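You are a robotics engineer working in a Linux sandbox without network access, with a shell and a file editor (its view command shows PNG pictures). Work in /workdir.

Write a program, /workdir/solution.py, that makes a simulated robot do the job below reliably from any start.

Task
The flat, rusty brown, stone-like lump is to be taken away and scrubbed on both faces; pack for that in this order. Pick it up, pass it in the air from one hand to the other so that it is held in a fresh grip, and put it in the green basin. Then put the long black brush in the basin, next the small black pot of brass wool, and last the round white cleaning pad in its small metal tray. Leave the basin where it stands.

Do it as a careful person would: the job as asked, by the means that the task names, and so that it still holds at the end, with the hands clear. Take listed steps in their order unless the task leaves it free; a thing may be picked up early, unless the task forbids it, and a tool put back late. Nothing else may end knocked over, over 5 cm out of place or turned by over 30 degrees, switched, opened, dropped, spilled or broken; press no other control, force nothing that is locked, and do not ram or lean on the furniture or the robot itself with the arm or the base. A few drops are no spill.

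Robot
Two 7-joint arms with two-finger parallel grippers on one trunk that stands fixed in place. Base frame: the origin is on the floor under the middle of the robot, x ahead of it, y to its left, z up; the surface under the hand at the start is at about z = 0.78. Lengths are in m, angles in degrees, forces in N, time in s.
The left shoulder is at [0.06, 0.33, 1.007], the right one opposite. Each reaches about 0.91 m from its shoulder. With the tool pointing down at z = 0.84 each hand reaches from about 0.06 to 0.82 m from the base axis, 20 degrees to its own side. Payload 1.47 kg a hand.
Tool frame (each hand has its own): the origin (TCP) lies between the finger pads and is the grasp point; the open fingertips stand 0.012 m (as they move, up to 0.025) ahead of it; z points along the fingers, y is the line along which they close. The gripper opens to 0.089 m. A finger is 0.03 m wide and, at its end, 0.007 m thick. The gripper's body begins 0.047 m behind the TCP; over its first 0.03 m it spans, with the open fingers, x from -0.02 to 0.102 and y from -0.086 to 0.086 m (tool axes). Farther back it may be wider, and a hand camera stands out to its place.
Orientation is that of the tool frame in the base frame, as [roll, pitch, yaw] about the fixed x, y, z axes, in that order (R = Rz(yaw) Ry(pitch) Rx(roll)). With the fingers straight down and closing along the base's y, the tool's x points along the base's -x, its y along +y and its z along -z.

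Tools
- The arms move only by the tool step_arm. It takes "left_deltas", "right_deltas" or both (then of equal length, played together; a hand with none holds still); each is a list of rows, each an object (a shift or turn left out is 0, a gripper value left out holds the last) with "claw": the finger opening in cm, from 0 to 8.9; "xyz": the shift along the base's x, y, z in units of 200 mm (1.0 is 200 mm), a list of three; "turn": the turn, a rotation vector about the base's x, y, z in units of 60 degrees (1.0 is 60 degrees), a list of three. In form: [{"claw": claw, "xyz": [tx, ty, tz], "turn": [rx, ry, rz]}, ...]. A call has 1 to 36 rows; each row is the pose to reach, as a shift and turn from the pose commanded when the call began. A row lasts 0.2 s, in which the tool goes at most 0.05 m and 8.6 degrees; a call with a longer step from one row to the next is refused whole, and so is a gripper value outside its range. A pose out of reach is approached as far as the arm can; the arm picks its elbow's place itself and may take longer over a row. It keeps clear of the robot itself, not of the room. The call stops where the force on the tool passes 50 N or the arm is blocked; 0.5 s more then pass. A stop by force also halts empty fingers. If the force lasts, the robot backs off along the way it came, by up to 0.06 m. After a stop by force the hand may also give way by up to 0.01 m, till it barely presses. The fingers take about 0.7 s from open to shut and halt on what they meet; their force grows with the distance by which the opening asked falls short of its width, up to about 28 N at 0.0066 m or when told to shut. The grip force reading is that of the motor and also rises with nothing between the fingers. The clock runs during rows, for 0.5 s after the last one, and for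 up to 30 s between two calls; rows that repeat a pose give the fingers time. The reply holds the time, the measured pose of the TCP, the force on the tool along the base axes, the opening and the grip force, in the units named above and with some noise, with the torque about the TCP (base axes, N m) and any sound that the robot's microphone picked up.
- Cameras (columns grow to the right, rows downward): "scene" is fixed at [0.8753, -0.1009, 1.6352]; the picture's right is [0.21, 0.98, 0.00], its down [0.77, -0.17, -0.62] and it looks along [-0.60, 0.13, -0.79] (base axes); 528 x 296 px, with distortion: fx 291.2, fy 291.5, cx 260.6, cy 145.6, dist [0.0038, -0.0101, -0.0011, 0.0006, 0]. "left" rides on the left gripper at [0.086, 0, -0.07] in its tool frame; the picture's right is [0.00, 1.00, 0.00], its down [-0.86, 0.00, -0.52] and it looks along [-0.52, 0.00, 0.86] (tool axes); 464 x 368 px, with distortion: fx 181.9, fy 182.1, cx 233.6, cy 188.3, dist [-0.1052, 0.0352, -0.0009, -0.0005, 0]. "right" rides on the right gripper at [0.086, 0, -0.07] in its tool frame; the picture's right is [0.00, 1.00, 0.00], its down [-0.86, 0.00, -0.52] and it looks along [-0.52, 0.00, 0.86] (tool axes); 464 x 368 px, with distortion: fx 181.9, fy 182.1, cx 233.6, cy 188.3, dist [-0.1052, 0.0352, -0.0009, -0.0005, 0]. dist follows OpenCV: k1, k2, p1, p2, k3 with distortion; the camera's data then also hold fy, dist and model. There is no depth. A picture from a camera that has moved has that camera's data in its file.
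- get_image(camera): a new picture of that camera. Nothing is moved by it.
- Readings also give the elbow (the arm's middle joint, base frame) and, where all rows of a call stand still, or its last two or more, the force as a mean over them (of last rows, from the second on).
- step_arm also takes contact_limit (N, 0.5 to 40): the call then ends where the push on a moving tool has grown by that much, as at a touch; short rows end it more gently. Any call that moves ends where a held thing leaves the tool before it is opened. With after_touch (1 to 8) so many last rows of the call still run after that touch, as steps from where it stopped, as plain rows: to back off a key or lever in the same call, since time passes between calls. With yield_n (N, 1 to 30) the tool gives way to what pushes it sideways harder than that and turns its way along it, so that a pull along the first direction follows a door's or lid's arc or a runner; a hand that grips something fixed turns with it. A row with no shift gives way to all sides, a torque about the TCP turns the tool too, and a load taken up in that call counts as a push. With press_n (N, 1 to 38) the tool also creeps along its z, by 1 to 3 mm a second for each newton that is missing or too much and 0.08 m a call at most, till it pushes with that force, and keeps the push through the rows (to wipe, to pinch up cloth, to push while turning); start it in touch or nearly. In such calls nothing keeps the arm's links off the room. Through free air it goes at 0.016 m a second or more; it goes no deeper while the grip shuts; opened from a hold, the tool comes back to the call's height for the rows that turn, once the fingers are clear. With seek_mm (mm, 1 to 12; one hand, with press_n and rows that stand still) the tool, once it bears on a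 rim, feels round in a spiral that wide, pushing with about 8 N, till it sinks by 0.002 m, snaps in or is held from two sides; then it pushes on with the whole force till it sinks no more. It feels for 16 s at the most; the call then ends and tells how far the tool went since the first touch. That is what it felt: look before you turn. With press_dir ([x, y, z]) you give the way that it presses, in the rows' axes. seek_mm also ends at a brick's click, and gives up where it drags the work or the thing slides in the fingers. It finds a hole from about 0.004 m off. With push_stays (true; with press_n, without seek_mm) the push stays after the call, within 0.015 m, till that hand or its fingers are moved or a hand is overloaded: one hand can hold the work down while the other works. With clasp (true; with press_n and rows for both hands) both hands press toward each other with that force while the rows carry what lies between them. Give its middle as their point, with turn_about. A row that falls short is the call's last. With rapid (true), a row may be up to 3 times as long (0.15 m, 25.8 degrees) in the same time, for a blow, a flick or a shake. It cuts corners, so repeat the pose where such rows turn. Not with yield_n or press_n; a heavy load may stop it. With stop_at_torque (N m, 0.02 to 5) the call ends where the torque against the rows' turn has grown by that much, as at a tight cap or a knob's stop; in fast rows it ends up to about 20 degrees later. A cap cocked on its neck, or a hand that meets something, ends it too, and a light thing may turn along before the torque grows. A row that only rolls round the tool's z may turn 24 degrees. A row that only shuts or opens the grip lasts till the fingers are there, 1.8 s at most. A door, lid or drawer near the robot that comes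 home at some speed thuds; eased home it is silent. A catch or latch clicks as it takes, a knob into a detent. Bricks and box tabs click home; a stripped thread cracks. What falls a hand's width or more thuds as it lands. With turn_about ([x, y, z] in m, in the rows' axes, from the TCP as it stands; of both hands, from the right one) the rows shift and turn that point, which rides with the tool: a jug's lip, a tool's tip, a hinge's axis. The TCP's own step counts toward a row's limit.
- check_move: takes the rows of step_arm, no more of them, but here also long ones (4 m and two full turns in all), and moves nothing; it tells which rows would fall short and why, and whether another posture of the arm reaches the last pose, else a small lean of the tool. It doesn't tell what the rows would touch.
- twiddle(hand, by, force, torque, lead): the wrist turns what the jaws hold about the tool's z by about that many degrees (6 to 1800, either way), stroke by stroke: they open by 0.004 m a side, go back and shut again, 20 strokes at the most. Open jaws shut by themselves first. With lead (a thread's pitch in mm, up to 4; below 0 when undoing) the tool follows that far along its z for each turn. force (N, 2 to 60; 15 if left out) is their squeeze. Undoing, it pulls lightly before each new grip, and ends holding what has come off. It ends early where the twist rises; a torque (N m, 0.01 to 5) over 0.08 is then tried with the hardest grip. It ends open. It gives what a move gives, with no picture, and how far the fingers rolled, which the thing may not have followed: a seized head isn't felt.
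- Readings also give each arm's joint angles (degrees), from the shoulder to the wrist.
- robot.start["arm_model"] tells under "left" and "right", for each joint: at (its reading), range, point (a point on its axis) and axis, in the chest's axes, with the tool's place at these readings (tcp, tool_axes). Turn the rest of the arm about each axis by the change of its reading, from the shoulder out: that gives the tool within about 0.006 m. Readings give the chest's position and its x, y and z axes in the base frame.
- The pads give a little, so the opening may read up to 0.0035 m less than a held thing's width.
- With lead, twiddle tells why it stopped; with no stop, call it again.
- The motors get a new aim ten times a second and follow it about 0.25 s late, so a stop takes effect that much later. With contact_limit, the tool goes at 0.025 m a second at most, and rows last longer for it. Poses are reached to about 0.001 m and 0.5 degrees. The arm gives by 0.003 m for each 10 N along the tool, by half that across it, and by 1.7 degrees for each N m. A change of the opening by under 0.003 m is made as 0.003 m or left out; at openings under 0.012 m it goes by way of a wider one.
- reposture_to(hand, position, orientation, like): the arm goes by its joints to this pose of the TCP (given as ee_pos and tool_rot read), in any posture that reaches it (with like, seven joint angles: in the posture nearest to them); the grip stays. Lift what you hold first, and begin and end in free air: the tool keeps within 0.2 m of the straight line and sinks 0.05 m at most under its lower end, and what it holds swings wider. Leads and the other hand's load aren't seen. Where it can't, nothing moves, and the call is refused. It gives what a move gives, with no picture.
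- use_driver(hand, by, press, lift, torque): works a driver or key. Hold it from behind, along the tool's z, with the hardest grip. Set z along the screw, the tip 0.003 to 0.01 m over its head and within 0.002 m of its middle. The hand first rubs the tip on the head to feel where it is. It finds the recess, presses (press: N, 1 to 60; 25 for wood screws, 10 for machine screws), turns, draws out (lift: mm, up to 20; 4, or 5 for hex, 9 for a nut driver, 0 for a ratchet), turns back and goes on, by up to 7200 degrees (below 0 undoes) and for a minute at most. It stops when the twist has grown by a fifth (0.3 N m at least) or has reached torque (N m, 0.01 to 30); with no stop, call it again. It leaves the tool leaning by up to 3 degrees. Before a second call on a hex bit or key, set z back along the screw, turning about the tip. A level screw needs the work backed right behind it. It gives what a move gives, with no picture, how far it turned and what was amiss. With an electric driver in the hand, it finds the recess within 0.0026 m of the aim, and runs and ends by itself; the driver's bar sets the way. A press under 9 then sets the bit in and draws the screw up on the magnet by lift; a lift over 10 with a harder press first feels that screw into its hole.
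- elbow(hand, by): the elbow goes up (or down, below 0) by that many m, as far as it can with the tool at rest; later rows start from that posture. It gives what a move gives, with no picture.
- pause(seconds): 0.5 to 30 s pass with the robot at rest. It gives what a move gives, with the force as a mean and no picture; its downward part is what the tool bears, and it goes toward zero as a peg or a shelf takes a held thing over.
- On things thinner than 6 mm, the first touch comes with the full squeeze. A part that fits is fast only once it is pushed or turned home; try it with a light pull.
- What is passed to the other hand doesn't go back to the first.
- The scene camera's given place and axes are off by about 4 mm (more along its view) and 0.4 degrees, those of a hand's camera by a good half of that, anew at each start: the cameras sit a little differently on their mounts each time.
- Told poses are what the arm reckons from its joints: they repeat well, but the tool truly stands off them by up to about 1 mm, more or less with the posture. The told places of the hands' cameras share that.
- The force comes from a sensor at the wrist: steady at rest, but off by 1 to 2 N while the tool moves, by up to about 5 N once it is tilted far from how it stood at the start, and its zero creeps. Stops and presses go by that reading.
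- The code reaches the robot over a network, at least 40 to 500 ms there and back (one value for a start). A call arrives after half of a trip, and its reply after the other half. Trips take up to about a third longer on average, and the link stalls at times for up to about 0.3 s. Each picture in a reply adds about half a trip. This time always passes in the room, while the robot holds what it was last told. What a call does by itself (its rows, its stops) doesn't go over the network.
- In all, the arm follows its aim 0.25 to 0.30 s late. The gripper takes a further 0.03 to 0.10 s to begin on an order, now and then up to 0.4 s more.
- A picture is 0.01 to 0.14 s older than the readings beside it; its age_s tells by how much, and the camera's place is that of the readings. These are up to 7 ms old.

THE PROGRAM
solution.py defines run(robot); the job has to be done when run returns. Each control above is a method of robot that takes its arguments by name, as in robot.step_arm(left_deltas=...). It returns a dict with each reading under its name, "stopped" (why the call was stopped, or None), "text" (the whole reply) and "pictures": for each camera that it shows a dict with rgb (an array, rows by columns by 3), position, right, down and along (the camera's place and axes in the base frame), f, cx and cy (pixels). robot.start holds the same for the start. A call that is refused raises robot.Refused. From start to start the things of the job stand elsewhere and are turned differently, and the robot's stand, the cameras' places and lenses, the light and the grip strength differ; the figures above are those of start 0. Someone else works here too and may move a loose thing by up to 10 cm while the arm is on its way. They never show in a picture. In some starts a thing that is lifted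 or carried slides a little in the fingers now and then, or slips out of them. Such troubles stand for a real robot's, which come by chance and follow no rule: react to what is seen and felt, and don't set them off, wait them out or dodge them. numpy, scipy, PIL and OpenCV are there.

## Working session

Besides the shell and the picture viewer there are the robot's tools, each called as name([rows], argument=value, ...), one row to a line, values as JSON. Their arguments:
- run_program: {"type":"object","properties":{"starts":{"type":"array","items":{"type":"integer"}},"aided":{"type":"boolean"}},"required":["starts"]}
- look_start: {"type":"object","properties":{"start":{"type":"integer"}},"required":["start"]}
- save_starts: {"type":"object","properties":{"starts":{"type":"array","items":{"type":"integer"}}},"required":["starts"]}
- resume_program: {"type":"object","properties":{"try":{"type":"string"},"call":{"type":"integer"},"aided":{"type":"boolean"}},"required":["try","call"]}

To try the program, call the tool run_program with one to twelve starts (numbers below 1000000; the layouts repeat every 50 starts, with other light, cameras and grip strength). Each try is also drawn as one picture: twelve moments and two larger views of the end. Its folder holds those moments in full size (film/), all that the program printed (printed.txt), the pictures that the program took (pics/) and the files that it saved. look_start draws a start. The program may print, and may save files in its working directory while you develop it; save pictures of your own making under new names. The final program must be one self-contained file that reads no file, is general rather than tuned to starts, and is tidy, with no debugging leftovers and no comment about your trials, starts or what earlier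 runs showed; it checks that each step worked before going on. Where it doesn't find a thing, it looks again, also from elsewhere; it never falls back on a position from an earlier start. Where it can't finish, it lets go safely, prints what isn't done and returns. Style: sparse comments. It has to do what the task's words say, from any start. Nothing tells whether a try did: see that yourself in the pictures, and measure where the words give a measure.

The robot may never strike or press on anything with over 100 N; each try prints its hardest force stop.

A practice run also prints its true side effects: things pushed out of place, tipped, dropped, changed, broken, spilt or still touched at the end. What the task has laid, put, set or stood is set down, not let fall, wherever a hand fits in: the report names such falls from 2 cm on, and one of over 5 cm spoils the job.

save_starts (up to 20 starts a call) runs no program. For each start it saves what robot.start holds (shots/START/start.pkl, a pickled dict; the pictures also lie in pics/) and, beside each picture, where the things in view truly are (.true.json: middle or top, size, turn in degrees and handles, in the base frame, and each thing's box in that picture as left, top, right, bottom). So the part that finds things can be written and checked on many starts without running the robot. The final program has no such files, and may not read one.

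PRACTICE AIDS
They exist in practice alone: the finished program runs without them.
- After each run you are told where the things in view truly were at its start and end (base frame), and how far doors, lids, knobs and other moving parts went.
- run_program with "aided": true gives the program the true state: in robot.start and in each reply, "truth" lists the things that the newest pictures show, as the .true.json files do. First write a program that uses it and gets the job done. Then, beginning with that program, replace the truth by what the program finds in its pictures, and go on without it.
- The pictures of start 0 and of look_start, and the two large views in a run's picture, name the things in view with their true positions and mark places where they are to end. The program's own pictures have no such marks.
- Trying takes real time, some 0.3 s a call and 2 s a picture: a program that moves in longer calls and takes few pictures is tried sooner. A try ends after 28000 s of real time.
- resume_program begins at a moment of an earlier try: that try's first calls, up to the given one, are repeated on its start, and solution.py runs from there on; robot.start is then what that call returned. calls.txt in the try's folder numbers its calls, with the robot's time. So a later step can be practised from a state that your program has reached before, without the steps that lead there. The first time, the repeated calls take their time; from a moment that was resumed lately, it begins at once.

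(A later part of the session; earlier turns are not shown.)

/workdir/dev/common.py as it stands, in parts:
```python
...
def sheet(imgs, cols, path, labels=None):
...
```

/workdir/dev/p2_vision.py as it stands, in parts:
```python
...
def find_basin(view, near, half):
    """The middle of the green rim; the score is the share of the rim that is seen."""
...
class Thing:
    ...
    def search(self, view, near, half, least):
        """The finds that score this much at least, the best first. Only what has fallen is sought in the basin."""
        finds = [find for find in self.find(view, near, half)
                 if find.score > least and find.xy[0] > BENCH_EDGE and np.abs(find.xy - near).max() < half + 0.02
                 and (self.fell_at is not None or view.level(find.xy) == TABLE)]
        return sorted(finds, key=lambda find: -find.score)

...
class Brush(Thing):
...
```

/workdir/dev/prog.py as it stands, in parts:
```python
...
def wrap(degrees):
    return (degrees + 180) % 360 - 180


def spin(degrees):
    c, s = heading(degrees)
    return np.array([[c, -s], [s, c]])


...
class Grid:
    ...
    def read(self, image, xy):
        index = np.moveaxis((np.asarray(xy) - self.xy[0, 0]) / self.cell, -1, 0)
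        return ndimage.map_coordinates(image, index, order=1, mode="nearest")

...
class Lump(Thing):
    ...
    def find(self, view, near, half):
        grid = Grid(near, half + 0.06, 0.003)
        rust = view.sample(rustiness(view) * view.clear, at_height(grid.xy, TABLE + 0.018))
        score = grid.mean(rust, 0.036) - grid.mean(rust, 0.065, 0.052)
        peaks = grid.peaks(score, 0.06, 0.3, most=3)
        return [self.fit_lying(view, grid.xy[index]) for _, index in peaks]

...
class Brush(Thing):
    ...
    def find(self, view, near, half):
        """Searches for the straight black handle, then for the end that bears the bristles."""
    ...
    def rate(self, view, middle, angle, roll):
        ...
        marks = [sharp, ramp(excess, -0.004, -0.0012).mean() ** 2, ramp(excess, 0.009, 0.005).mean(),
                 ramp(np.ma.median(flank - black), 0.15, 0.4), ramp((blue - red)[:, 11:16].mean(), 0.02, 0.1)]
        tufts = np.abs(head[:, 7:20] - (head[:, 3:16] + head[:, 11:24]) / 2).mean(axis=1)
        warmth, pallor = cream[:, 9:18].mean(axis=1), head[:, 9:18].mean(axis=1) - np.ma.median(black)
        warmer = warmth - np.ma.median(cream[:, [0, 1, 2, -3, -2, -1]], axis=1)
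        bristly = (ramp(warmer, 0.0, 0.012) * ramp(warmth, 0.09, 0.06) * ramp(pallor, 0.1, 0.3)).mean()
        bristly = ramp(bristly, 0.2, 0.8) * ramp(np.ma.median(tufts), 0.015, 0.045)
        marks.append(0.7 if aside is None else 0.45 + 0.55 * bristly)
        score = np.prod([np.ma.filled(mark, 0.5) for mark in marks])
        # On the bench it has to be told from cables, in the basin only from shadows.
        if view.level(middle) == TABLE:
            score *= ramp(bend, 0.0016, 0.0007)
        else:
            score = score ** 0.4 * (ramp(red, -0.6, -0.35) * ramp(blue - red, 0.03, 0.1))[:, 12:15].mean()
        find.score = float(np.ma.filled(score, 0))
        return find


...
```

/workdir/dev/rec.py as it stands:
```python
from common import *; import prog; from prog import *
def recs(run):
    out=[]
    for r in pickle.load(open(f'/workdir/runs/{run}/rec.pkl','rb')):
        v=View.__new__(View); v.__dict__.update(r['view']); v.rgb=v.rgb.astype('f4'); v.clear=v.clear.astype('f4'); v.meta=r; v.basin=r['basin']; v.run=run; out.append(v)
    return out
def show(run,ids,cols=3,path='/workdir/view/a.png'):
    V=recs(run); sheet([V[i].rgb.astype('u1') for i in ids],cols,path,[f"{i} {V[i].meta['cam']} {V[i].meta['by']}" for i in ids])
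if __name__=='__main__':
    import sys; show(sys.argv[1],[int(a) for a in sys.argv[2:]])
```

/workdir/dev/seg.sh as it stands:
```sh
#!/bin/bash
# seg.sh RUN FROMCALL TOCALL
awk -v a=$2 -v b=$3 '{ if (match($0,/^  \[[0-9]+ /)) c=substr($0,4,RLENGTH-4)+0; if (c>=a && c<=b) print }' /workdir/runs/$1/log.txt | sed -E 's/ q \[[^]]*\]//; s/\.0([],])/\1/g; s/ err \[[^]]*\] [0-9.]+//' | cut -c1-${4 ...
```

View /workdir/view/a.png

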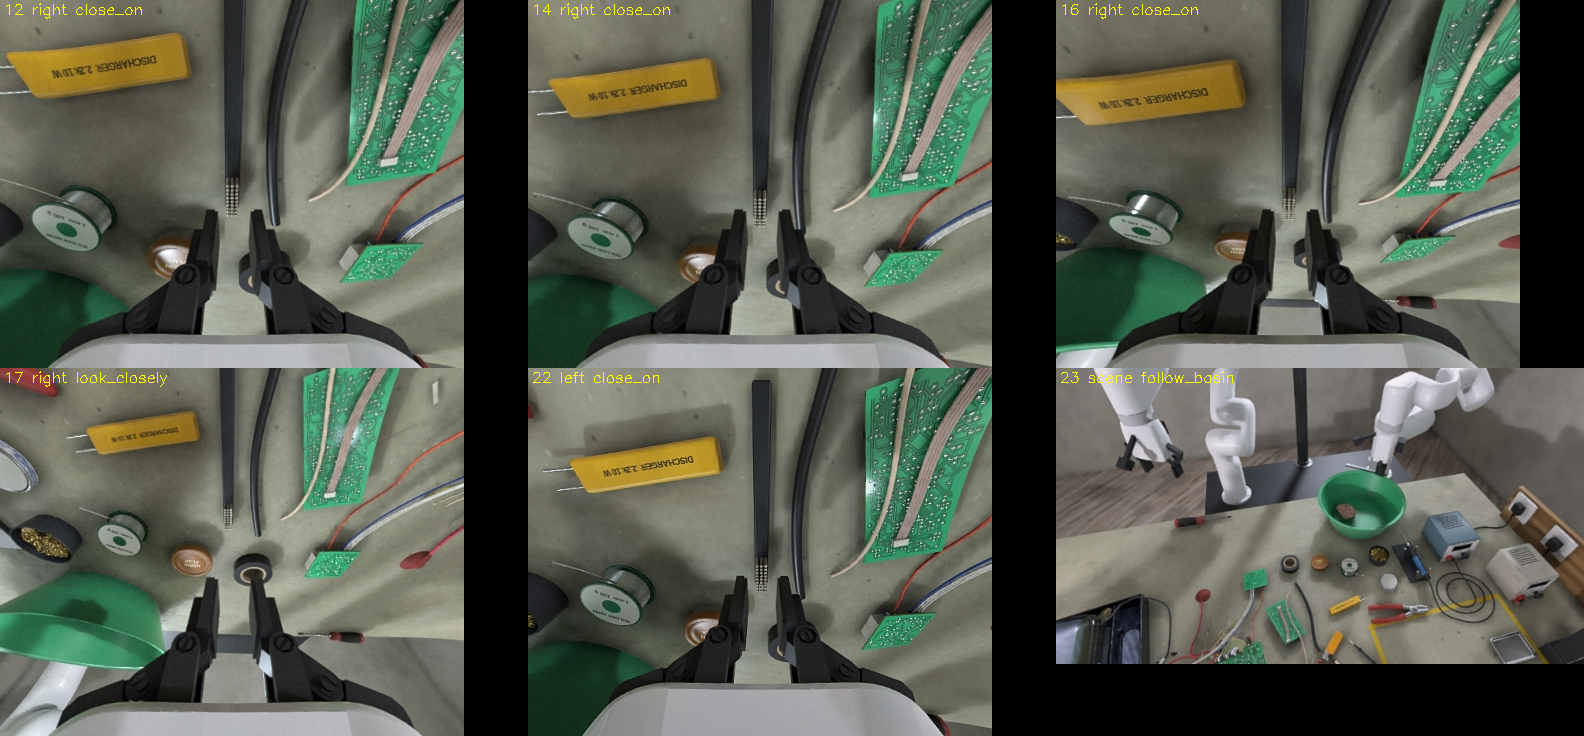

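```bash
cd /workdir/dev; ./seg.sh 029_start213 0 12 200; cat > t13.py <<'E'
from rec import *
import sys,glob,os
for run in sys.argv[1:]:
    V=recs(run)
    out=[]
    for v in V:
        if v.meta['cam']=='scene':
            t=v.meta['known'].get('basin')
            f=find_basin(v, np.array(t['centre'][:2]) if t else np.array([.45,0]), 0.2)
            out.append((v.id, round(f.score,2), np.round((f.xy-t['centre'][:2])*1000).tolist() if t else None))
    print(run,out)
E
python t13.py $(cd ../runs; ls -d 029_* 028_*)
```

```text
offsets [3.9, 0.8, -4] [-1.2, 0, 3.7] tints [-0.014, -0.112] [-0.016, -0.116] [0.011, -0.091]
  unfold right [0.32, -0.47, 1.1, -0.095, -0.176, -28.3] [-28.2, -35, 0, 126.3, -0.2, 88.6, 0.2]
  unfold left [0.32, 0.47, 1.1, -0.08, -0.271, 28.5] [-28.1, -34.8, -0.3, 126.1, 0, 88.9, 0.1]
  pic 0 scene locate_basin call 3
  [4 11s] l [0.3, 0.152, 1.02] [0, 0, -37]  w 0.0887 F [0, 0.1, 0]  
  pic 1 left study_basin call 5
  basin [0.34, 0.128] [0, -2] taken cm2 0.0
PACK rusty lump
PICK rusty lump
  pic 2 scene sightings call 6
  find rusty lump pic 2 score 0.91 [0.38, -0.312] ang 215 roll 0 ERR [-14.3, -0.8] yaw -0.5 tilt 0
  grip ('right', [0.378, -0.315, 0.799], [0, 0, 84], 'cost 0.09', False)
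  [7 16s] l [0.32, 0.47, 1.1] [0, 0, 28]  w 0.0887 F [0.3, 0, 0.1]  
  [8 21s] r [0.378, -0.315, 0.935] [0, 0, 84]  w 0.0887 F [0, -0.1, 0]  
  pic 3 right look_closely call 9
  find rusty lump pic 3 score 0.96 [0.394, -0.312] ang 215 roll 0 ERR [0.3, -0.5] yaw -0.1 tilt 0
  grip ('right', [0.392, -0.314, 0.799], [0, 0, 84], 'cost 0.09', False)
CLOSE_ON rusty lump
  [10 24s] r [0.392, -0.314, 0.935] [0, 0, 84]  w 0.0887 F [0.2, -0.1, 0.3]  
  [11 29s] r [0.392, -0.314, 0.839] [0, 0, 84] T w 0.0887 F [0, -0.3, 0.2] IN [3, 1, 47] tilt 0 yaw 131 
  pic 4 right close_on call 12
  find rusty lump pic 4 score 0.97 [0.395, -0.311] ang 214 roll 0 ERR [0.8, -0.2] yaw -1.1 tilt 0
028_start107 [(0, 0.54, [4.0, -12.0]), (2, 0.55, [0.0, 0.0]), (7, 0.41, [2.0, 0.0]), (12, 0.5, [0.0, 0.0]), (14, 0.51, [2.0, 0.0]), (17, 0.43, [2.0, 0.0]), (19, 0.51, [2.0, 0.0]), (22, 0.52, [2.0, -2.0])]
028_start109 [(0, 0.47, None), (2, 0.47, [0.0, -2.0]), (7, 0.41, [2.0, -2.0]), (14, 0.44, [2.0, -2.0]), (16, 0.45, [2.0, -2.0]), (19, 0.36, [6.0, -2.0]), (21, 0.42, [4.0, 0.0]), (24, 0.36, [8.0, 0.0])]
028_start120 [(0, 0.75, [-6.0, -8.0]), (2, 0.74, [2.0, 0.0]), (7, 0.63, [2.0, 0.0]), (12, 0.69, [2.0, 0.0]), (14, 0.69, [2.0, 0.0]), (17, 0.6, [2.0, 0.0]), (19, 0.7, [2.0, 0.0]), (22, 0.62, [2.0, -2.0])]
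028_start122 [(0, 0.58, [-12.0, -2.0]), (2, 0.58, [0.0, 2.0]), (7, 0.51, [2.0, 4.0]), (14, 0.55, [2.0, 2.0]), (16, 0.59, [-2.0, 0.0]), (19, 0.53, [2.0, 2.0]), (21, 0.62, [-2.0, 0.0]), (24, 0.54, [2.0, 2.0])]
028_start135 [(0, 0.62, [-14.0, 12.0]), (2, 0.64, [0.0, 0.0]), (7, 0.52, [2.0, -2.0]), (12, 0.57, [0.0, 0.0]), (14, 0.61, [0.0, 0.0]), (17, 0.52, [2.0, -2.0]), (19, 0.62, [0.0, 0.0]), (22, 0.49, [0.0, -2.0])]
028_start136 [(0, 0.72, [-6.0, 2.0]), (2, 0.69, [2.0, -2.0]), (7, 0.58, [2.0, -2.0]), (12, 0.63, [4.0, -2.0]), (14, 0.68, [2.0, -2.0]), (17, 0.57, [2.0, -2.0]), (19, 0.71, [2.0, -2.0]), (22, 0.59, [2.0, -2.0])]
028_start137 [(0, 0.71, [-6.0, 8.0]), (2, 0.7, [0.0, 0.0]), (10, 0.6, [2.0, 0.0]), (15, 0.69, [0.0, 0.0]), (17, 0.68, [0.0, 0.0]), (20, 0.57, [2.0, 0.0]), (22, 0.7, [0.0, 0.0]), (25, 0.58, [2.0, 0.0])]
028_start138 [(0, 0.54, [-18.0, 10.0]), (2, 0.55, [0.0, 2.0]), (7, 0.46, [8.0, -2.0]), (12, 0.46, [0.0, 2.0]), (14, 0.51, [0.0, 0.0]), (17, 0.43, [4.0, -4.0]), (19, 0.5, [0.0, 0.0]), (22, 0.44, [4.0, -2.0])]
028_start140 [(0, 0.68, [-2.0, 10.0]), (2, 0.69, [0.0, 0.0]), (7, 0.58, [2.0, -2.0]), (12, 0.66, [0.0, 0.0]), (14, 0.66, [0.0, 0.0]), (17, 0.58, [2.0, -2.0]), (19, 0.67, [0.0, 0.0]), (22, 0.59, [2.0, -2.0])]
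028_start141 [(0, 0.73, [-2.0, 4.0]), (2, 0.73, [0.0, -2.0]), (10, 0.62, [2.0, -2.0]), (23, 0.7, [0.0, 0.0]), (28, 0.61, [0.0, -2.0]), (30, 0.72, [0.0, -2.0]), (33, 0.6, [2.0, -2.0]), (35, 0.71, [0.0, -2.0]), (38, 0.68, [0.0, -2.0])]
028_start143 [(0, 0.73, [-2.0, 2.0]), (2, 0.74, [0.0, 0.0]), (7, 0.63, [0.0, 0.0]), (12, 0.68, [0.0, 0.0]), (14, 0.69, [0.0, 0.0]), (20, 0.62, [0.0, 0.0]), (22, 0.73, [0.0, 0.0]), (25, 0.63, [0.0, 0.0])]
028_start164 [(0, 0.6, [-8.0, 8.0]), (2, 0.63, [0.0, -2.0]), (7, 0.47, [2.0, -4.0]), (12, 0.56, [0.0, -2.0]), (14, 0.56, [0.0, -2.0]), (23, 0.55, [2.0, -4.0]), (25, 0.6, [0.0, -2.0]), (28, 0.48, [2.0, -4.0])]
029_start204 [(0, 0.56, [0.0, 4.0]), (2, 0.58, [2.0, 0.0]), (7, 0.45, [2.0, 0.0]), (18, 0.54, [4.0, 0.0]), (20, 0.54, [4.0, 0.0]), (24, 0.47, [4.0, 0.0]), (26, 0.53, [4.0, 0.0]), (29, 0.39, [6.0, -2.0])]
029_start205 [(0, 0.69, [-4.0, 2.0]), (2, 0.69, [0.0, 2.0]), (10, 0.63, [0.0, 2.0]), (16, 0.66, [0.0, 0.0]), (18, 0.67, [0.0, 0.0]), (21, 0.59, [0.0, 0.0]), (23, 0.67, [0.0, 2.0]), (26, 0.59, [0.0, 0.0])]
029_start213 [(0, 0.57, [-24.0, 10.0]), (2, 0.58, [-24.0, 10.0]), (7, 0.48, [-20.0, 8.0]), (8, 0.46, [-18.0, 8.0]), (23, 0.57, [-26.0, 10.0]), (25, 0.57, [-26.0, 10.0]), (27, 0.57, [-26.0, 10.0]), (29, 0.57, [-26.0, 10.0])]
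029_start219 [(0, 0.57, [8.0, 0.0]), (2, 0.55, [0.0, 0.0]), (7, 0.42, [-2.0, 0.0]), (12, 0.58, [2.0, 0.0]), (14, 0.57, [2.0, 0.0]), (18, 0.47, [2.0, -2.0]), (20, 0.52, [2.0, -2.0]), (23, 0.42, [2.0, -2.0])]
029_start227 [(0, 0.86, [6.0, -6.0]), (2, 0.77, [0.0, -2.0]), (7, 0.62, [0.0, -2.0]), (12, 0.78, [0.0, -2.0]), (14, 0.79, [0.0, -2.0]), (18, 0.73, [0.0, -2.0]), (20, 0.77, [0.0, -2.0]), (23, 0.55, [0.0, -2.0])]
029_start231 [(0, 0.68, None), (2, 0.67, [-2.0, 2.0]), (7, 0.54, [0.0, 2.0]), (13, 0.63, [0.0, 2.0]), (15, 0.66, [0.0, 2.0]), (21, 0.56, [0.0, 2.0]), (23, 0.66, [-2.0, 2.0]), (26, 0.57, [0.0, 2.0])]
029_start241 [(0, 0.85, [2.0, 4.0]), (2, 0.79, [0.0, -2.0]), (7, 0.71, [0.0, -2.0]), (15, 0.74, [0.0, -2.0]), (17, 0.75, [0.0, -2.0]), (20, 0.65, [0.0, -2.0]), (22, 0.78, [0.0, -2.0]), (25, 0.74, [0.0, -2.0])]
029_start245 [(0, 0.65, [-4.0, -2.0]), (2, 0.63, [2.0, 0.0]), (7, 0.51, [4.0, 0.0]), (12, 0.65, [2.0, 0.0]), (14, 0.65, [2.0, 0.0]), (17, 0.54, [2.0, 0.0]), (19, 0.65, [2.0, 0.0]), (22, 0.51, [2.0, 0.0])]
029_start246 [(0, 0.63, [8.0, -2.0]), (2, 0.64, [2.0, -2.0]), (10, 0.49, [0.0, 0.0]), (15, 0.64, [2.0, -2.0]), (17, 0.66, [2.0, 0.0]), (20, 0.53, [0.0, 0.0]), (22, 0.65, [2.0, 0.0]), (25, 0.5, [0.0, 0.0])]
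029_start247 [(0, 0.66, [-10.0, 2.0]), (2, 0.66, [0.0, 0.0]), (7, 0.53, [2.0, 0.0]), (12, 0.7, [0.0, 0.0]), (14, 0.7, [0.0, 0.0]), (17, 0.57, [2.0, 0.0]), (19, 0.71, [0.0, 0.0]), (22, 0.54, [0.0, 0.0])]
029_start248 [(0, 0.72, [-8.0, 2.0]), (2, 0.73, [0.0, 2.0]), (10, 0.63, [0.0, 2.0]), (15, 0.72, [0.0, 2.0]), (17, 0.67, [0.0, 2.0]), (20, 0.61, [0.0, 2.0]), (22, 0.68, [0.0, 2.0]), (25, 0.58, [0.0, 2.0])]
029_start249 [(0, 0.72, [-10.0, -2.0]), (2, 0.67, [2.0, -2.0]), (7, 0.6, [4.0, -2.0]), (12, 0.68, [2.0, 0.0]), (14, 0.66, [2.0, 0.0]), (17, 0.61, [2.0, -2.0]), (19, 0.68, [2.0, 0.0]), (25, 0.61, [2.0, -2.0])]
```

```bash
cd /workdir/dev; mkdir -p bak5; cp p*.py wrap.py bak5/; cat ed.py build.py; cat > t14.py <<'E'
from rec import *
import sys,glob,os
from multiprocessing import Pool
def one(run):
    out=[]
    try: V=recs(run)
    except Exception as e: return out
    for v in V:
        t=getattr(v,'truth',{}).get('flux brush')
        if v.meta['thing']!='Brush' or v.meta['cam']=='scene' or v.meta['by'] not in('close_on','look_closely','survey'): continue
        if not hasattr(v,'in_basin'): continue
        k=v.meta['known'].get('flux brush')
        if not k or k['tilt']>5 or k['centre'][2]>0.795: continue
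        b=Brush(); c=np.array(k['centre'][:2])
        near,half=(np.array([0.58,-0.05]),0.45) if v.meta['by']=='survey' else (c,0.14 if v.meta['by']=='look_closely' else 0.04)
        F=b.search(v,near,half,0.3)
        good=[f for f in F if np.linalg.norm(f.xy-c)<0.012 and abs(wrap(f.angle-k['yaw']))<10]
        bad=[f for f in F if not any(f is g for g in good)]
        e=good and (good[0].xy-c)@spin(k['yaw'])*1000
        out.append((run,v.id,v.meta['by'],bool(t),good and round(good[0].score,2),good and np.round(e,1).tolist(),[(round(f.score,2),np.round(f.xy-c,3).tolist()) for f in bad]))
    return out
if __name__=='__main__':
    runs=sorted(os.path.basename(p) for p in glob.glob('/workdir/runs/02[3-9]_*')+glob.glob('/workdir/runs/03*_*'))
    with Pool(2) as p: R=sum(p.map(one,runs),[])
    pickle.dump(R,open(sys.argv[1],'wb'))
    print(len(R),'missed',[(r[0],r[1],r[2]) for r in R if r[3] and not r[4] and r[2]!='survey'])
    print('survey missed',sum(r[3] and not r[4] and r[2]=='survey' for r in R))
    print('false',[(r[0],r[1],r[2],r[6]) for r in R if r[6]])
    print('big err',[(r[0],r[1],r[2],r[4],r[5]) for r in R if r[4] and max(map(abs,r[5]))>3.5])
E
python build.py >/dev/null; time python t14.py /tmp/a.pkl
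```

```text
def sub(f,a,b):
    s=open(f).read(); assert s.count(a)==1,(f,a,s.count(a)); open(f,'w').write(s.replace(a,b))
import sys
s=''.join(open(f'/workdir/dev/{p}.py').read() for p in ('p1_core','p2_vision','p3_motion','p4_job'))
open('/workdir/dev/prog.py','w').write(s)
if 'final' not in sys.argv: s+=open('/workdir/dev/wrap.py').read()+f'_USE_TRUTH = {sys.argv[1:]}\n'
open('/workdir/solution.py','w').write(s)
243 missed [('027_start109', 11, 'close_on'), ('027_start122', 11, 'close_on'), ('028_start122', 11, 'close_on'), ('028_start141', 15, 'close_on'), ('028_start141', 16, 'look_closely'), ('028_start141', 17, 'look_closely'), ('028_start141', 20, 'look_closely'), ('029_start204', 15, 'close_on'), ('029_start213', 12, 'close_on'), ('029_start213', 14, 'close_on'), ('029_start213', 16, 'close_on'), ('029_start213', 17, 'look_closely'), ('029_start213', 20, 'close_on'), ('029_start241', 12, 'close_on')]
survey missed 10
false [('023_start207', 3, 'look_closely', [(0.32, [0.002, -0.004])]), ('024_start105', 13, 'survey', [(0.3, [0.001, -0.001])]), ('024_start107', 17, 'close_on', [(0.33, [0.002, -0.021])]), ('024_start115', 9, 'survey', [(0.31, [0.303, 0.353])]), ('024_start115', 11, 'close_on', [(0.37, [0.001, -0.023])]), ('024_start117', 12, 'survey', [(0.3, [0.303, 0.351])]), ('024_start118', 11, 'close_on', [(0.37, [0.002, -0.023])]), ('024_start123', 9, 'survey', [(0.36, [0.024, -0.125]), (0.31, [0.304, 0.352])]), ('025_start125', 9, 'survey', [(0.34, [0.3, 0.354]), (0.33, [0.025, -0.123])]), ('025_start129', 9, 'survey', [(0.35, [0.025, -0.123]), (0.31, [0.302, 0.354])]), ('025_start130', 10, 'look_closely', [(0.35, [0.002, -0.002])]), ('025_start130', 11, 'close_on', [(0.36, [0.004, -0.023])]), ('026_start124', 12, 'survey', [(0.35, [0.302, 0.353])]), ('026_start131',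 18, 'survey', [(0.43, [0.137, 0.559]), (0.33, [0.268, 0.162]), (0.33, [0.196, 0.16])]), ('026_start131', 23, 'look_closely', [(0.33, [-0.001, 0.003])]), ('026_start133', 16, 'survey', [(0.3, [0.3, 0.352])]), ('026_start133', 18, 'close_on', [(0.37, [0.002, -0.021])]), ('026_start134', 17, 'close_on', [(0.4, [-0.01, -0.021])]), ('027_start109', 9, 'survey', [(0.38, [0.015, -0.153]), (0.32, [0.293, 0.324])]), ('027_start109', 12, 'look_closely', [(0.4, [0.006, -0.054])]), ('027_start110', 9, 'survey', [(0.3, [0.001, -0.003])]), ('027_start110', 11, 'close_on', [(0.36, [0.002, -0.023])]), ('027_start133', 9, 'survey', [(0.32, [0.3, 0.351])]), ('027_start139', 9, 'survey', [(0.35, [0.3, 0.352])]), ('027_start139', 11, 'close_on', [(0.35, [0.002, -0.021])]), ('027_start142', 13, 'look_closely', [(0.35, [-0.148, 0.014])]), ('027_start144', 9, 'survey', [(0.35, [0.002, -0.007])]), ('027_start175', 9, 'survey', [(0.39, [0.024, -0.126]), (0.31, [0.303, 0.352])]), ('028_start109', 9, 'survey', [(0.38, [0.014, -0.154]), (0.33, [-0.047, 0.247]), (0.31, [0.293, 0.324])]), ('028_start136', 11, 'close_on', [(0.32, [0.001, -0.014])]), ('028_start137', 12, 'survey', [(0.31, [0.305, 0.353])]), ('028_start137', 13, 'look_closely', [(0.38, [-0.0, -0.001])]), ('028_start137', 14, 'close_on', [(0.31, [0.0, -0.004])]), ('028_start138', 9, 'survey', [(0.34, [0.303, 0.358])]), ('028_start141', 18, 'survey', [(0.42, [0.425, -0.079]), (0.41, [0.312, 0.319]), (0.39, [0.312, 0.318]), (0.36, [0.354, -0.082])]), ('028_start141', 19, 'survey', [(0.67, [0.292, 0.317])]), ('028_start141', 26, 'look_closely', [(0.43, [0.002, 0.0])]), ('028_start143', 10, 'look_closely', [(0.35, [-0.002, 0.001])]), ('028_start164', 10, 'look_closely', [(0.33, [-0.0, 0.0])]), ('029_start204', 16, 'look_closely', [(0.35, [0.001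, -0.002])]), ('029_start205', 12, 'survey', [(0.36, [0.589, 0.483])]), ('029_start227', 10, 'look_closely', [(0.31, [0.001, -0.021])]), ('029_start231', 9, 'survey', [(0.3, [0.136, 0.563])]), ('029_start241', 10, 'survey', [(0.37, [0.002, -0.001])]), ('029_start241', 11, 'look_closely', [(0.34, [0.003, 0.0])]), ('029_start241', 13, 'look_closely', [(0.45, [0.003, 0.0])]), ('029_start241', 14, 'close_on', [(0.36, [0.002, 0.0])]), ('029_start245', 9, 'survey', [(0.57, [0.033, 0.272])]), ('029_start246', 12, 'survey', [(0.32, [0.029, 0.272])])]
big err [('026_start134', 19, 'close_on', 0.45, [3.9, 1.0]), ('027_start142', 12, 'survey', 1.0, [-4.6, -2.4]), ('029_start248', 12, 'survey', 0.86, [3.7, -2.1])]
real	1m9.751s
user	2m12.031s
sys	0m4.667s
```

```bash
cd /workdir/dev; cat > multi.py <<'E'
from rec import *
import sys
ims=[];lab=[]
for a in sys.argv[1:]:
    run,i=a.split(':'); v=recs(run)[int(i)]
    ims.append(v.rgb.astype('u1')); lab.append(f"{run} {i} {v.meta['cam']} {v.meta['by']}")
sheet(ims,3,'/workdir/view/a.png',lab)
E
python multi.py 027_start109:11 027_start122:11 028_start122:11 028_start141:15 028_start141:16 028_start141:20 029_start204:15 029_start241:12 028_start141:19
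```

```text
(no output)
```

View /workdir/view/a.png

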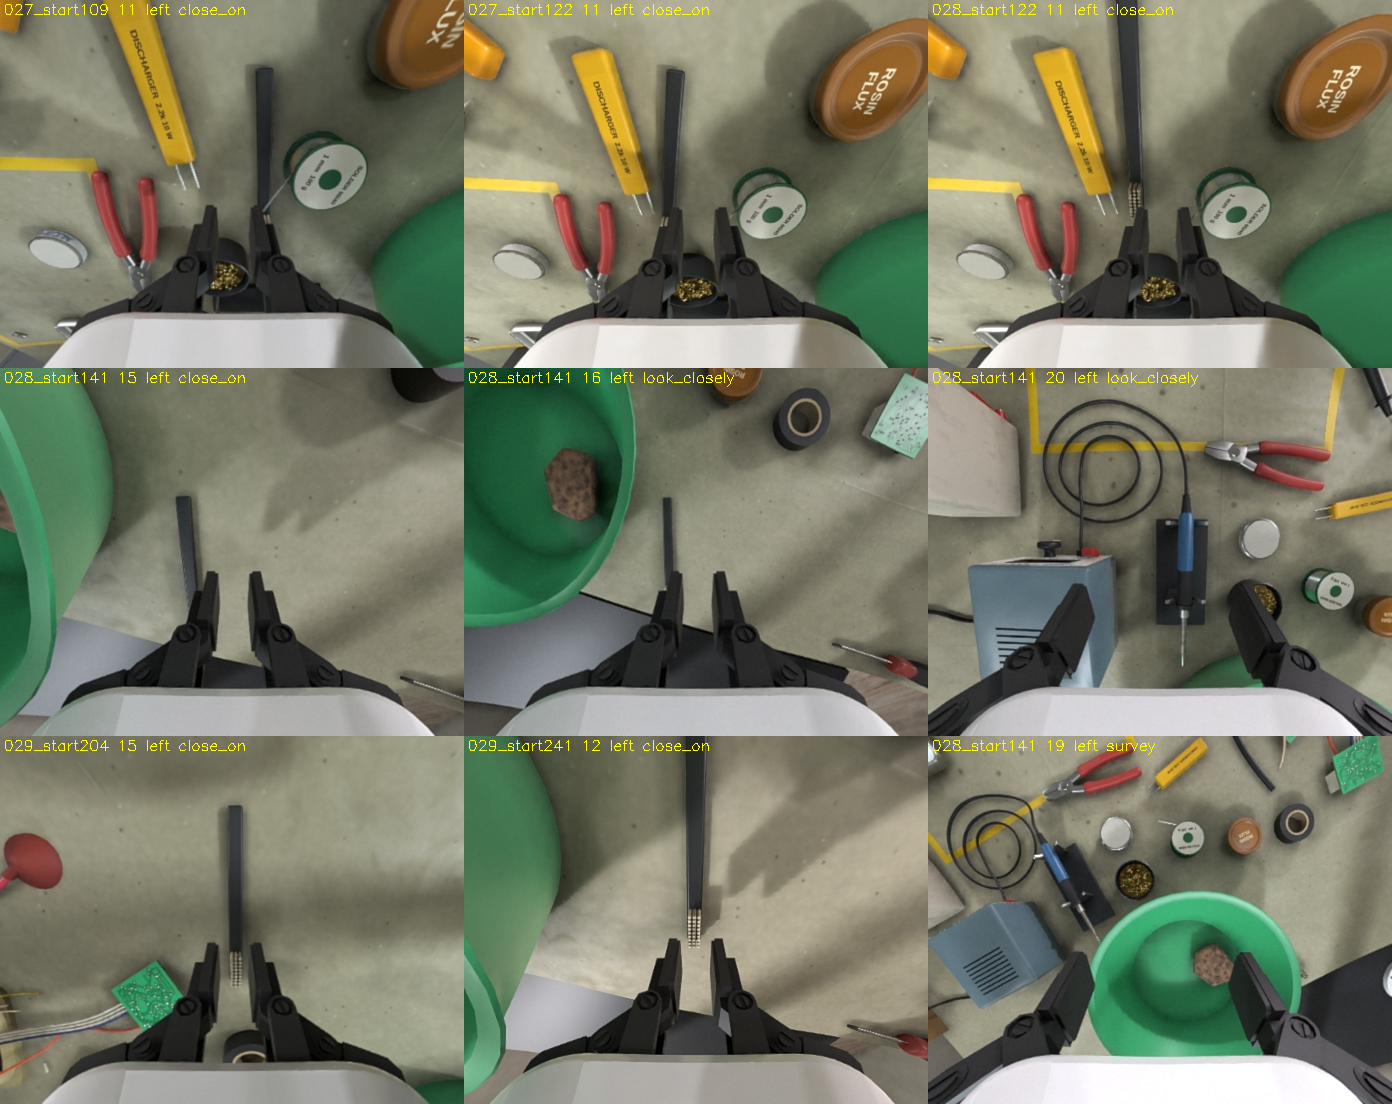

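```bash
cd /workdir/dev; cat > t15.py <<'E'
from rec import *
import sys
import prog
src=open('prog.py').read().replace("        score = np.prod([np.ma.filled(mark, 0.5) for mark in marks])\n","        score = np.prod([np.ma.filled(mark, 0.5) for mark in marks]); print('   marks', round(angle), np.round([float(np.ma.filled(m,0.5)) for m in marks],2), 'bend', bend)\n")
ns={'__name__':'prog'}; exec(src,ns)
for a in sys.argv[1:]:
    run,i=a.split(':'); v=recs(run)[int(i)]; k=v.meta['known']['flux brush']; c=np.array(k['centre'][:2])
    print(a,k['centre'],k['yaw'],k['tilt'], v.meta['left'].round(3))
    for f in ns['Brush']().find(v,c,0.04): print(f.score, (f.xy-c).round(4), f.angle)
E
python t15.py 029_start204:15; ./seg.sh 029_start204 56 100 200 | grep -v MOVED
```

```text
029_start204:15 [0.419, -0.32, 0.789] 57.0 0 [   0.441   -0.289    0.848   -7.994  -12.217 -123.2  ]
   marks 57 [1.  1.  1.  1.  1.  0.5] bend 0.0011987540219952461
   marks 237 [1.   1.   1.   1.   1.   0.45] bend 0.0010340240451724742
   marks 56 [0.09 0.25 1.   1.   0.91 0.45] bend 0.0012618598070352454
   marks 236 [0.71 0.53 1.   1.   1.   0.45] bend 0.0015673777197595827
   marks 57 [0.   0.5  1.   1.   1.   0.45] bend 0.0003121294070409956
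   marks 237 [0.   0.99 1.   1.   1.   0.45] bend 0.0007137636696816626
   marks 227 [0.   0.27 1.   0.87 0.56 0.95] bend 0.002030927802086076
0.2829879774137629 [-0.0153 -0.0262] 236.9913125038147
0.006078702185349366 [-0.0005 -0.0031] 235.5256462097168
0.0 [-0.0157 -0.0266] 57.374956369400024
0.0 [0.16   0.1265] 0.5930104479193687
0.0 [0.0441 0.0547] 47.251953125
  [56 139s] r [0.813, 0.079, 0.807] [24, 49, 64] T w 0.0196 F [0, 0.3, -0.2] IN [16, -0, 55] tilt 0 yaw 0 
  squeeze right 0.012 28.0 [0, 0.4, -0.2]
  [59 143s] r [0.812, 0.08, 0.848] [24, 49, 64]  w 0.012 F [0, 0.4, -0.4] IN [16, -0, 54] tilt 0 yaw 0 
  [60 145s] r [0.808, 0.077, 0.995] [24, 49, 64]  w 0.012 F [0.1, 0.4, -0.3] IN [16, -1, 54] tilt 0 yaw 1 
  place [0.34, 0.125, 0.812] [1, 54, 88] rel [0, 0.048] room -0.015
BRING_NEARER black brush
  [61 152s] r [0.369, -0.236, 1.023] [21, 6, 17]  w 0.012 F [0.3, 0.4, -0.3] IN [16, -1, 55] tilt 33 yaw 0 
  pic 12 right survey call 62
  place [0.391, -0.365, 0.808] [29, 46, 57] rel [0.078, -0.45] room 0.023
  [63 158s] r [0.391, -0.365, 0.995] [29, 46, 57]  w 0.012 F [0, 0.4, -0.3] IN [16, -0, 54] tilt 1 yaw 0 
  [65 167s] r [0.391, -0.365, 0.853] [29, 46, 57] T w 0.012 F [0.2, 0.2, -0.3] IN [16, -1, 55] tilt 0 yaw -0 
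  [66 171s] r [0.391, -0.365, 0.796] [29, 46, 57] T w 0.012 F [0, 0.3, 0.2] IN [16, 0, 54] tilt 0 yaw -0 stopped in row 19 (right hand): the force on the tool changed by as mu
  [68 174s] r [0.391, -0.365, 0.935] [29, 46, 57]  w 0.02 F [0.2, 0.4, -0.4]  
PICK black brush
  [69 179s] r [0.367, -0.321, 1.023] [22, 1, 2]  w 0.02 F [0.2, 0.2, -0.3]  
  pic 13 right survey call 71
  find black brush pic 13 score 0.98 [0.422, -0.318] ang 57 roll 0 ERR [3.5, 1.6] yaw 0.1 tilt 0
  grip ('left', [0.443, -0.287, 0.808], [-8, -13, -123], 'cost 0.97', False)
  [72 185s] r [0.32, -0.47, 1.1] [0, 0, -28]  w 0.0888 F [0.2, 0.2, 0.1]  
  [73 192s] l [0.451, -0.257, 0.935] [-8, -13, -123]  w 0.0888 F [0.2, 0.1, -0.1]  
  pic 14 left look_closely call 74
  find black brush pic 14 score 0.91 [0.421, -0.32] ang 57 roll 0 ERR [1.9, 0.3] yaw 0.2 tilt 0
  grip ('left', [0.441, -0.288, 0.808], [-8, -13, -123], 'cost 0.97', False)
CLOSE_ON black brush
  [76 195s] l [0.45, -0.258, 0.935] [-8, -13, -123]  w 0.0196 F [-0.3, 0.4, -0.3]  
  [77 200s] l [0.441, -0.288, 0.848] [-8, -13, -123] T w 0.0196 F [0, 0.1, -0.3] IN [22, 2, 67] tilt 0 yaw -180 
  pic 15 left close_on call 78
  find black brush pic 15 none [0.419, -0.32, 0.789]
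  [79 203s] l [0.431, -0.272, 0.935] [-8, -12, -123]  w 0.0196 F [0, 0.5, -0.6]  
  [80 204s] l [0.45, -0.258, 0.935] [-8, -13, -123]  w 0.0196 F [-0.5, 0.6, -0.7]  
  pic 16 left look_closely call 81
  find black brush pic 16 score 1.00 [0.421, -0.32] ang 57 roll 0 ERR [2.2, -0] yaw -0.3 tilt 0
  grip ('left', [0.449, -0.278, 0.807], [-4, -7, -123], 'cost 1.24', False)
CLOSE_ON black brush
  [82 207s] l [0.443, -0.245, 0.935] [-4, -7, -123]  w 0.0196 F [0.3, -0.3, -0.1]  
  [83 212s] l [0.449, -0.278, 0.847] [-4, -7, -123] T w 0.0196 F [0, 0, 0] IN [43, 2, 65] tilt 0 yaw -180 
  pic 17 left close_on call 84
  find black brush pic 17 score 0.32 [0.421, -0.32] ang 57 roll 0 ERR [1.6, -0.2] yaw 0.0 tilt 0
  [85 214s] l [0.448, -0.278, 0.837] [-4, -7, -123]  w 0.0196 F [-0.3, 0.1, 0] IN [44, 1, 56] tilt 0 yaw -180 
  [86 218s] l [0.448, -0.278, 0.807] [-4, -7, -123] T w 0.0196 F [0, 0.4, -0.3] IN [49, 1, 25] tilt 0 yaw -180 
  squeeze left 0.012 27.7 [0.2, 0.5, 0]
  [89 221s] l [0.448, -0.278, 0.847] [-4, -7, -123]  w 0.012 F [0.3, -0.4, -0.3] IN [48, -0, 25] tilt 0 yaw -180 
  [90 224s] l [0.421, -0.236, 0.995] [-4, -7, -123]  w 0.012 F [0.2, -0.1, -0.9] IN [48, 0, 25] tilt 0 yaw -180 
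PUT_IN_BASIN black brush
  place [0.311, 0.183, 0.811] [-2, -8, -105] rel [-0.044, 0.004] room 0.01
  [91 230s] l [0.311, 0.183, 0.995] [-2, -8, -105]  w 0.012 F [0.2, -0.1, -0.4] IN [48, 0, 25] tilt 0 yaw 179 
  pic 18 scene follow_basin call 92
  follow False
  [93 232s] l [0.311, 0.183, 0.995] [-2, -8, -105]  w 0.012 F [0.1, 0, -0.5] IN [48, 1, 25] tilt 0 yaw 180 
  [94 238s] l [0.311, 0.183, 0.856] [-2, -8, -105] T w 0.012 F [0.5, 0, -0.4] IN [48, 0, 25] tilt 0 yaw 180 
  [95 243s] l [0.311, 0.183, 0.799] [-2, -8, -105] T w 0.012 F [0, 0.3, 0.6] IN [48, -0, 25] tilt 0 yaw 179 stopped in row 19 (left hand): the force on the tool changed by as muc
  [97 246s] l [0.312, 0.184, 0.935] [-2, -8, -106]  w 0.02 F [0.2, 0.2, -0.4]  
  [98 250s] l [0.326, 0.142, 1.02] [0, 0, -35]  w 0.02 F [0.2, 0.3, 0]  
  pic 19 left study_basin call 99
  basin [0.342, 0.13] [2, 0] taken cm2 64.92
  gained True 14.0
PACK pot of brass wool
PICK pot of brass wool
  pic 20 scene sightings call 100
  find pot of brass wool pic 20 none [0.54, 0.13, 0.795]
```

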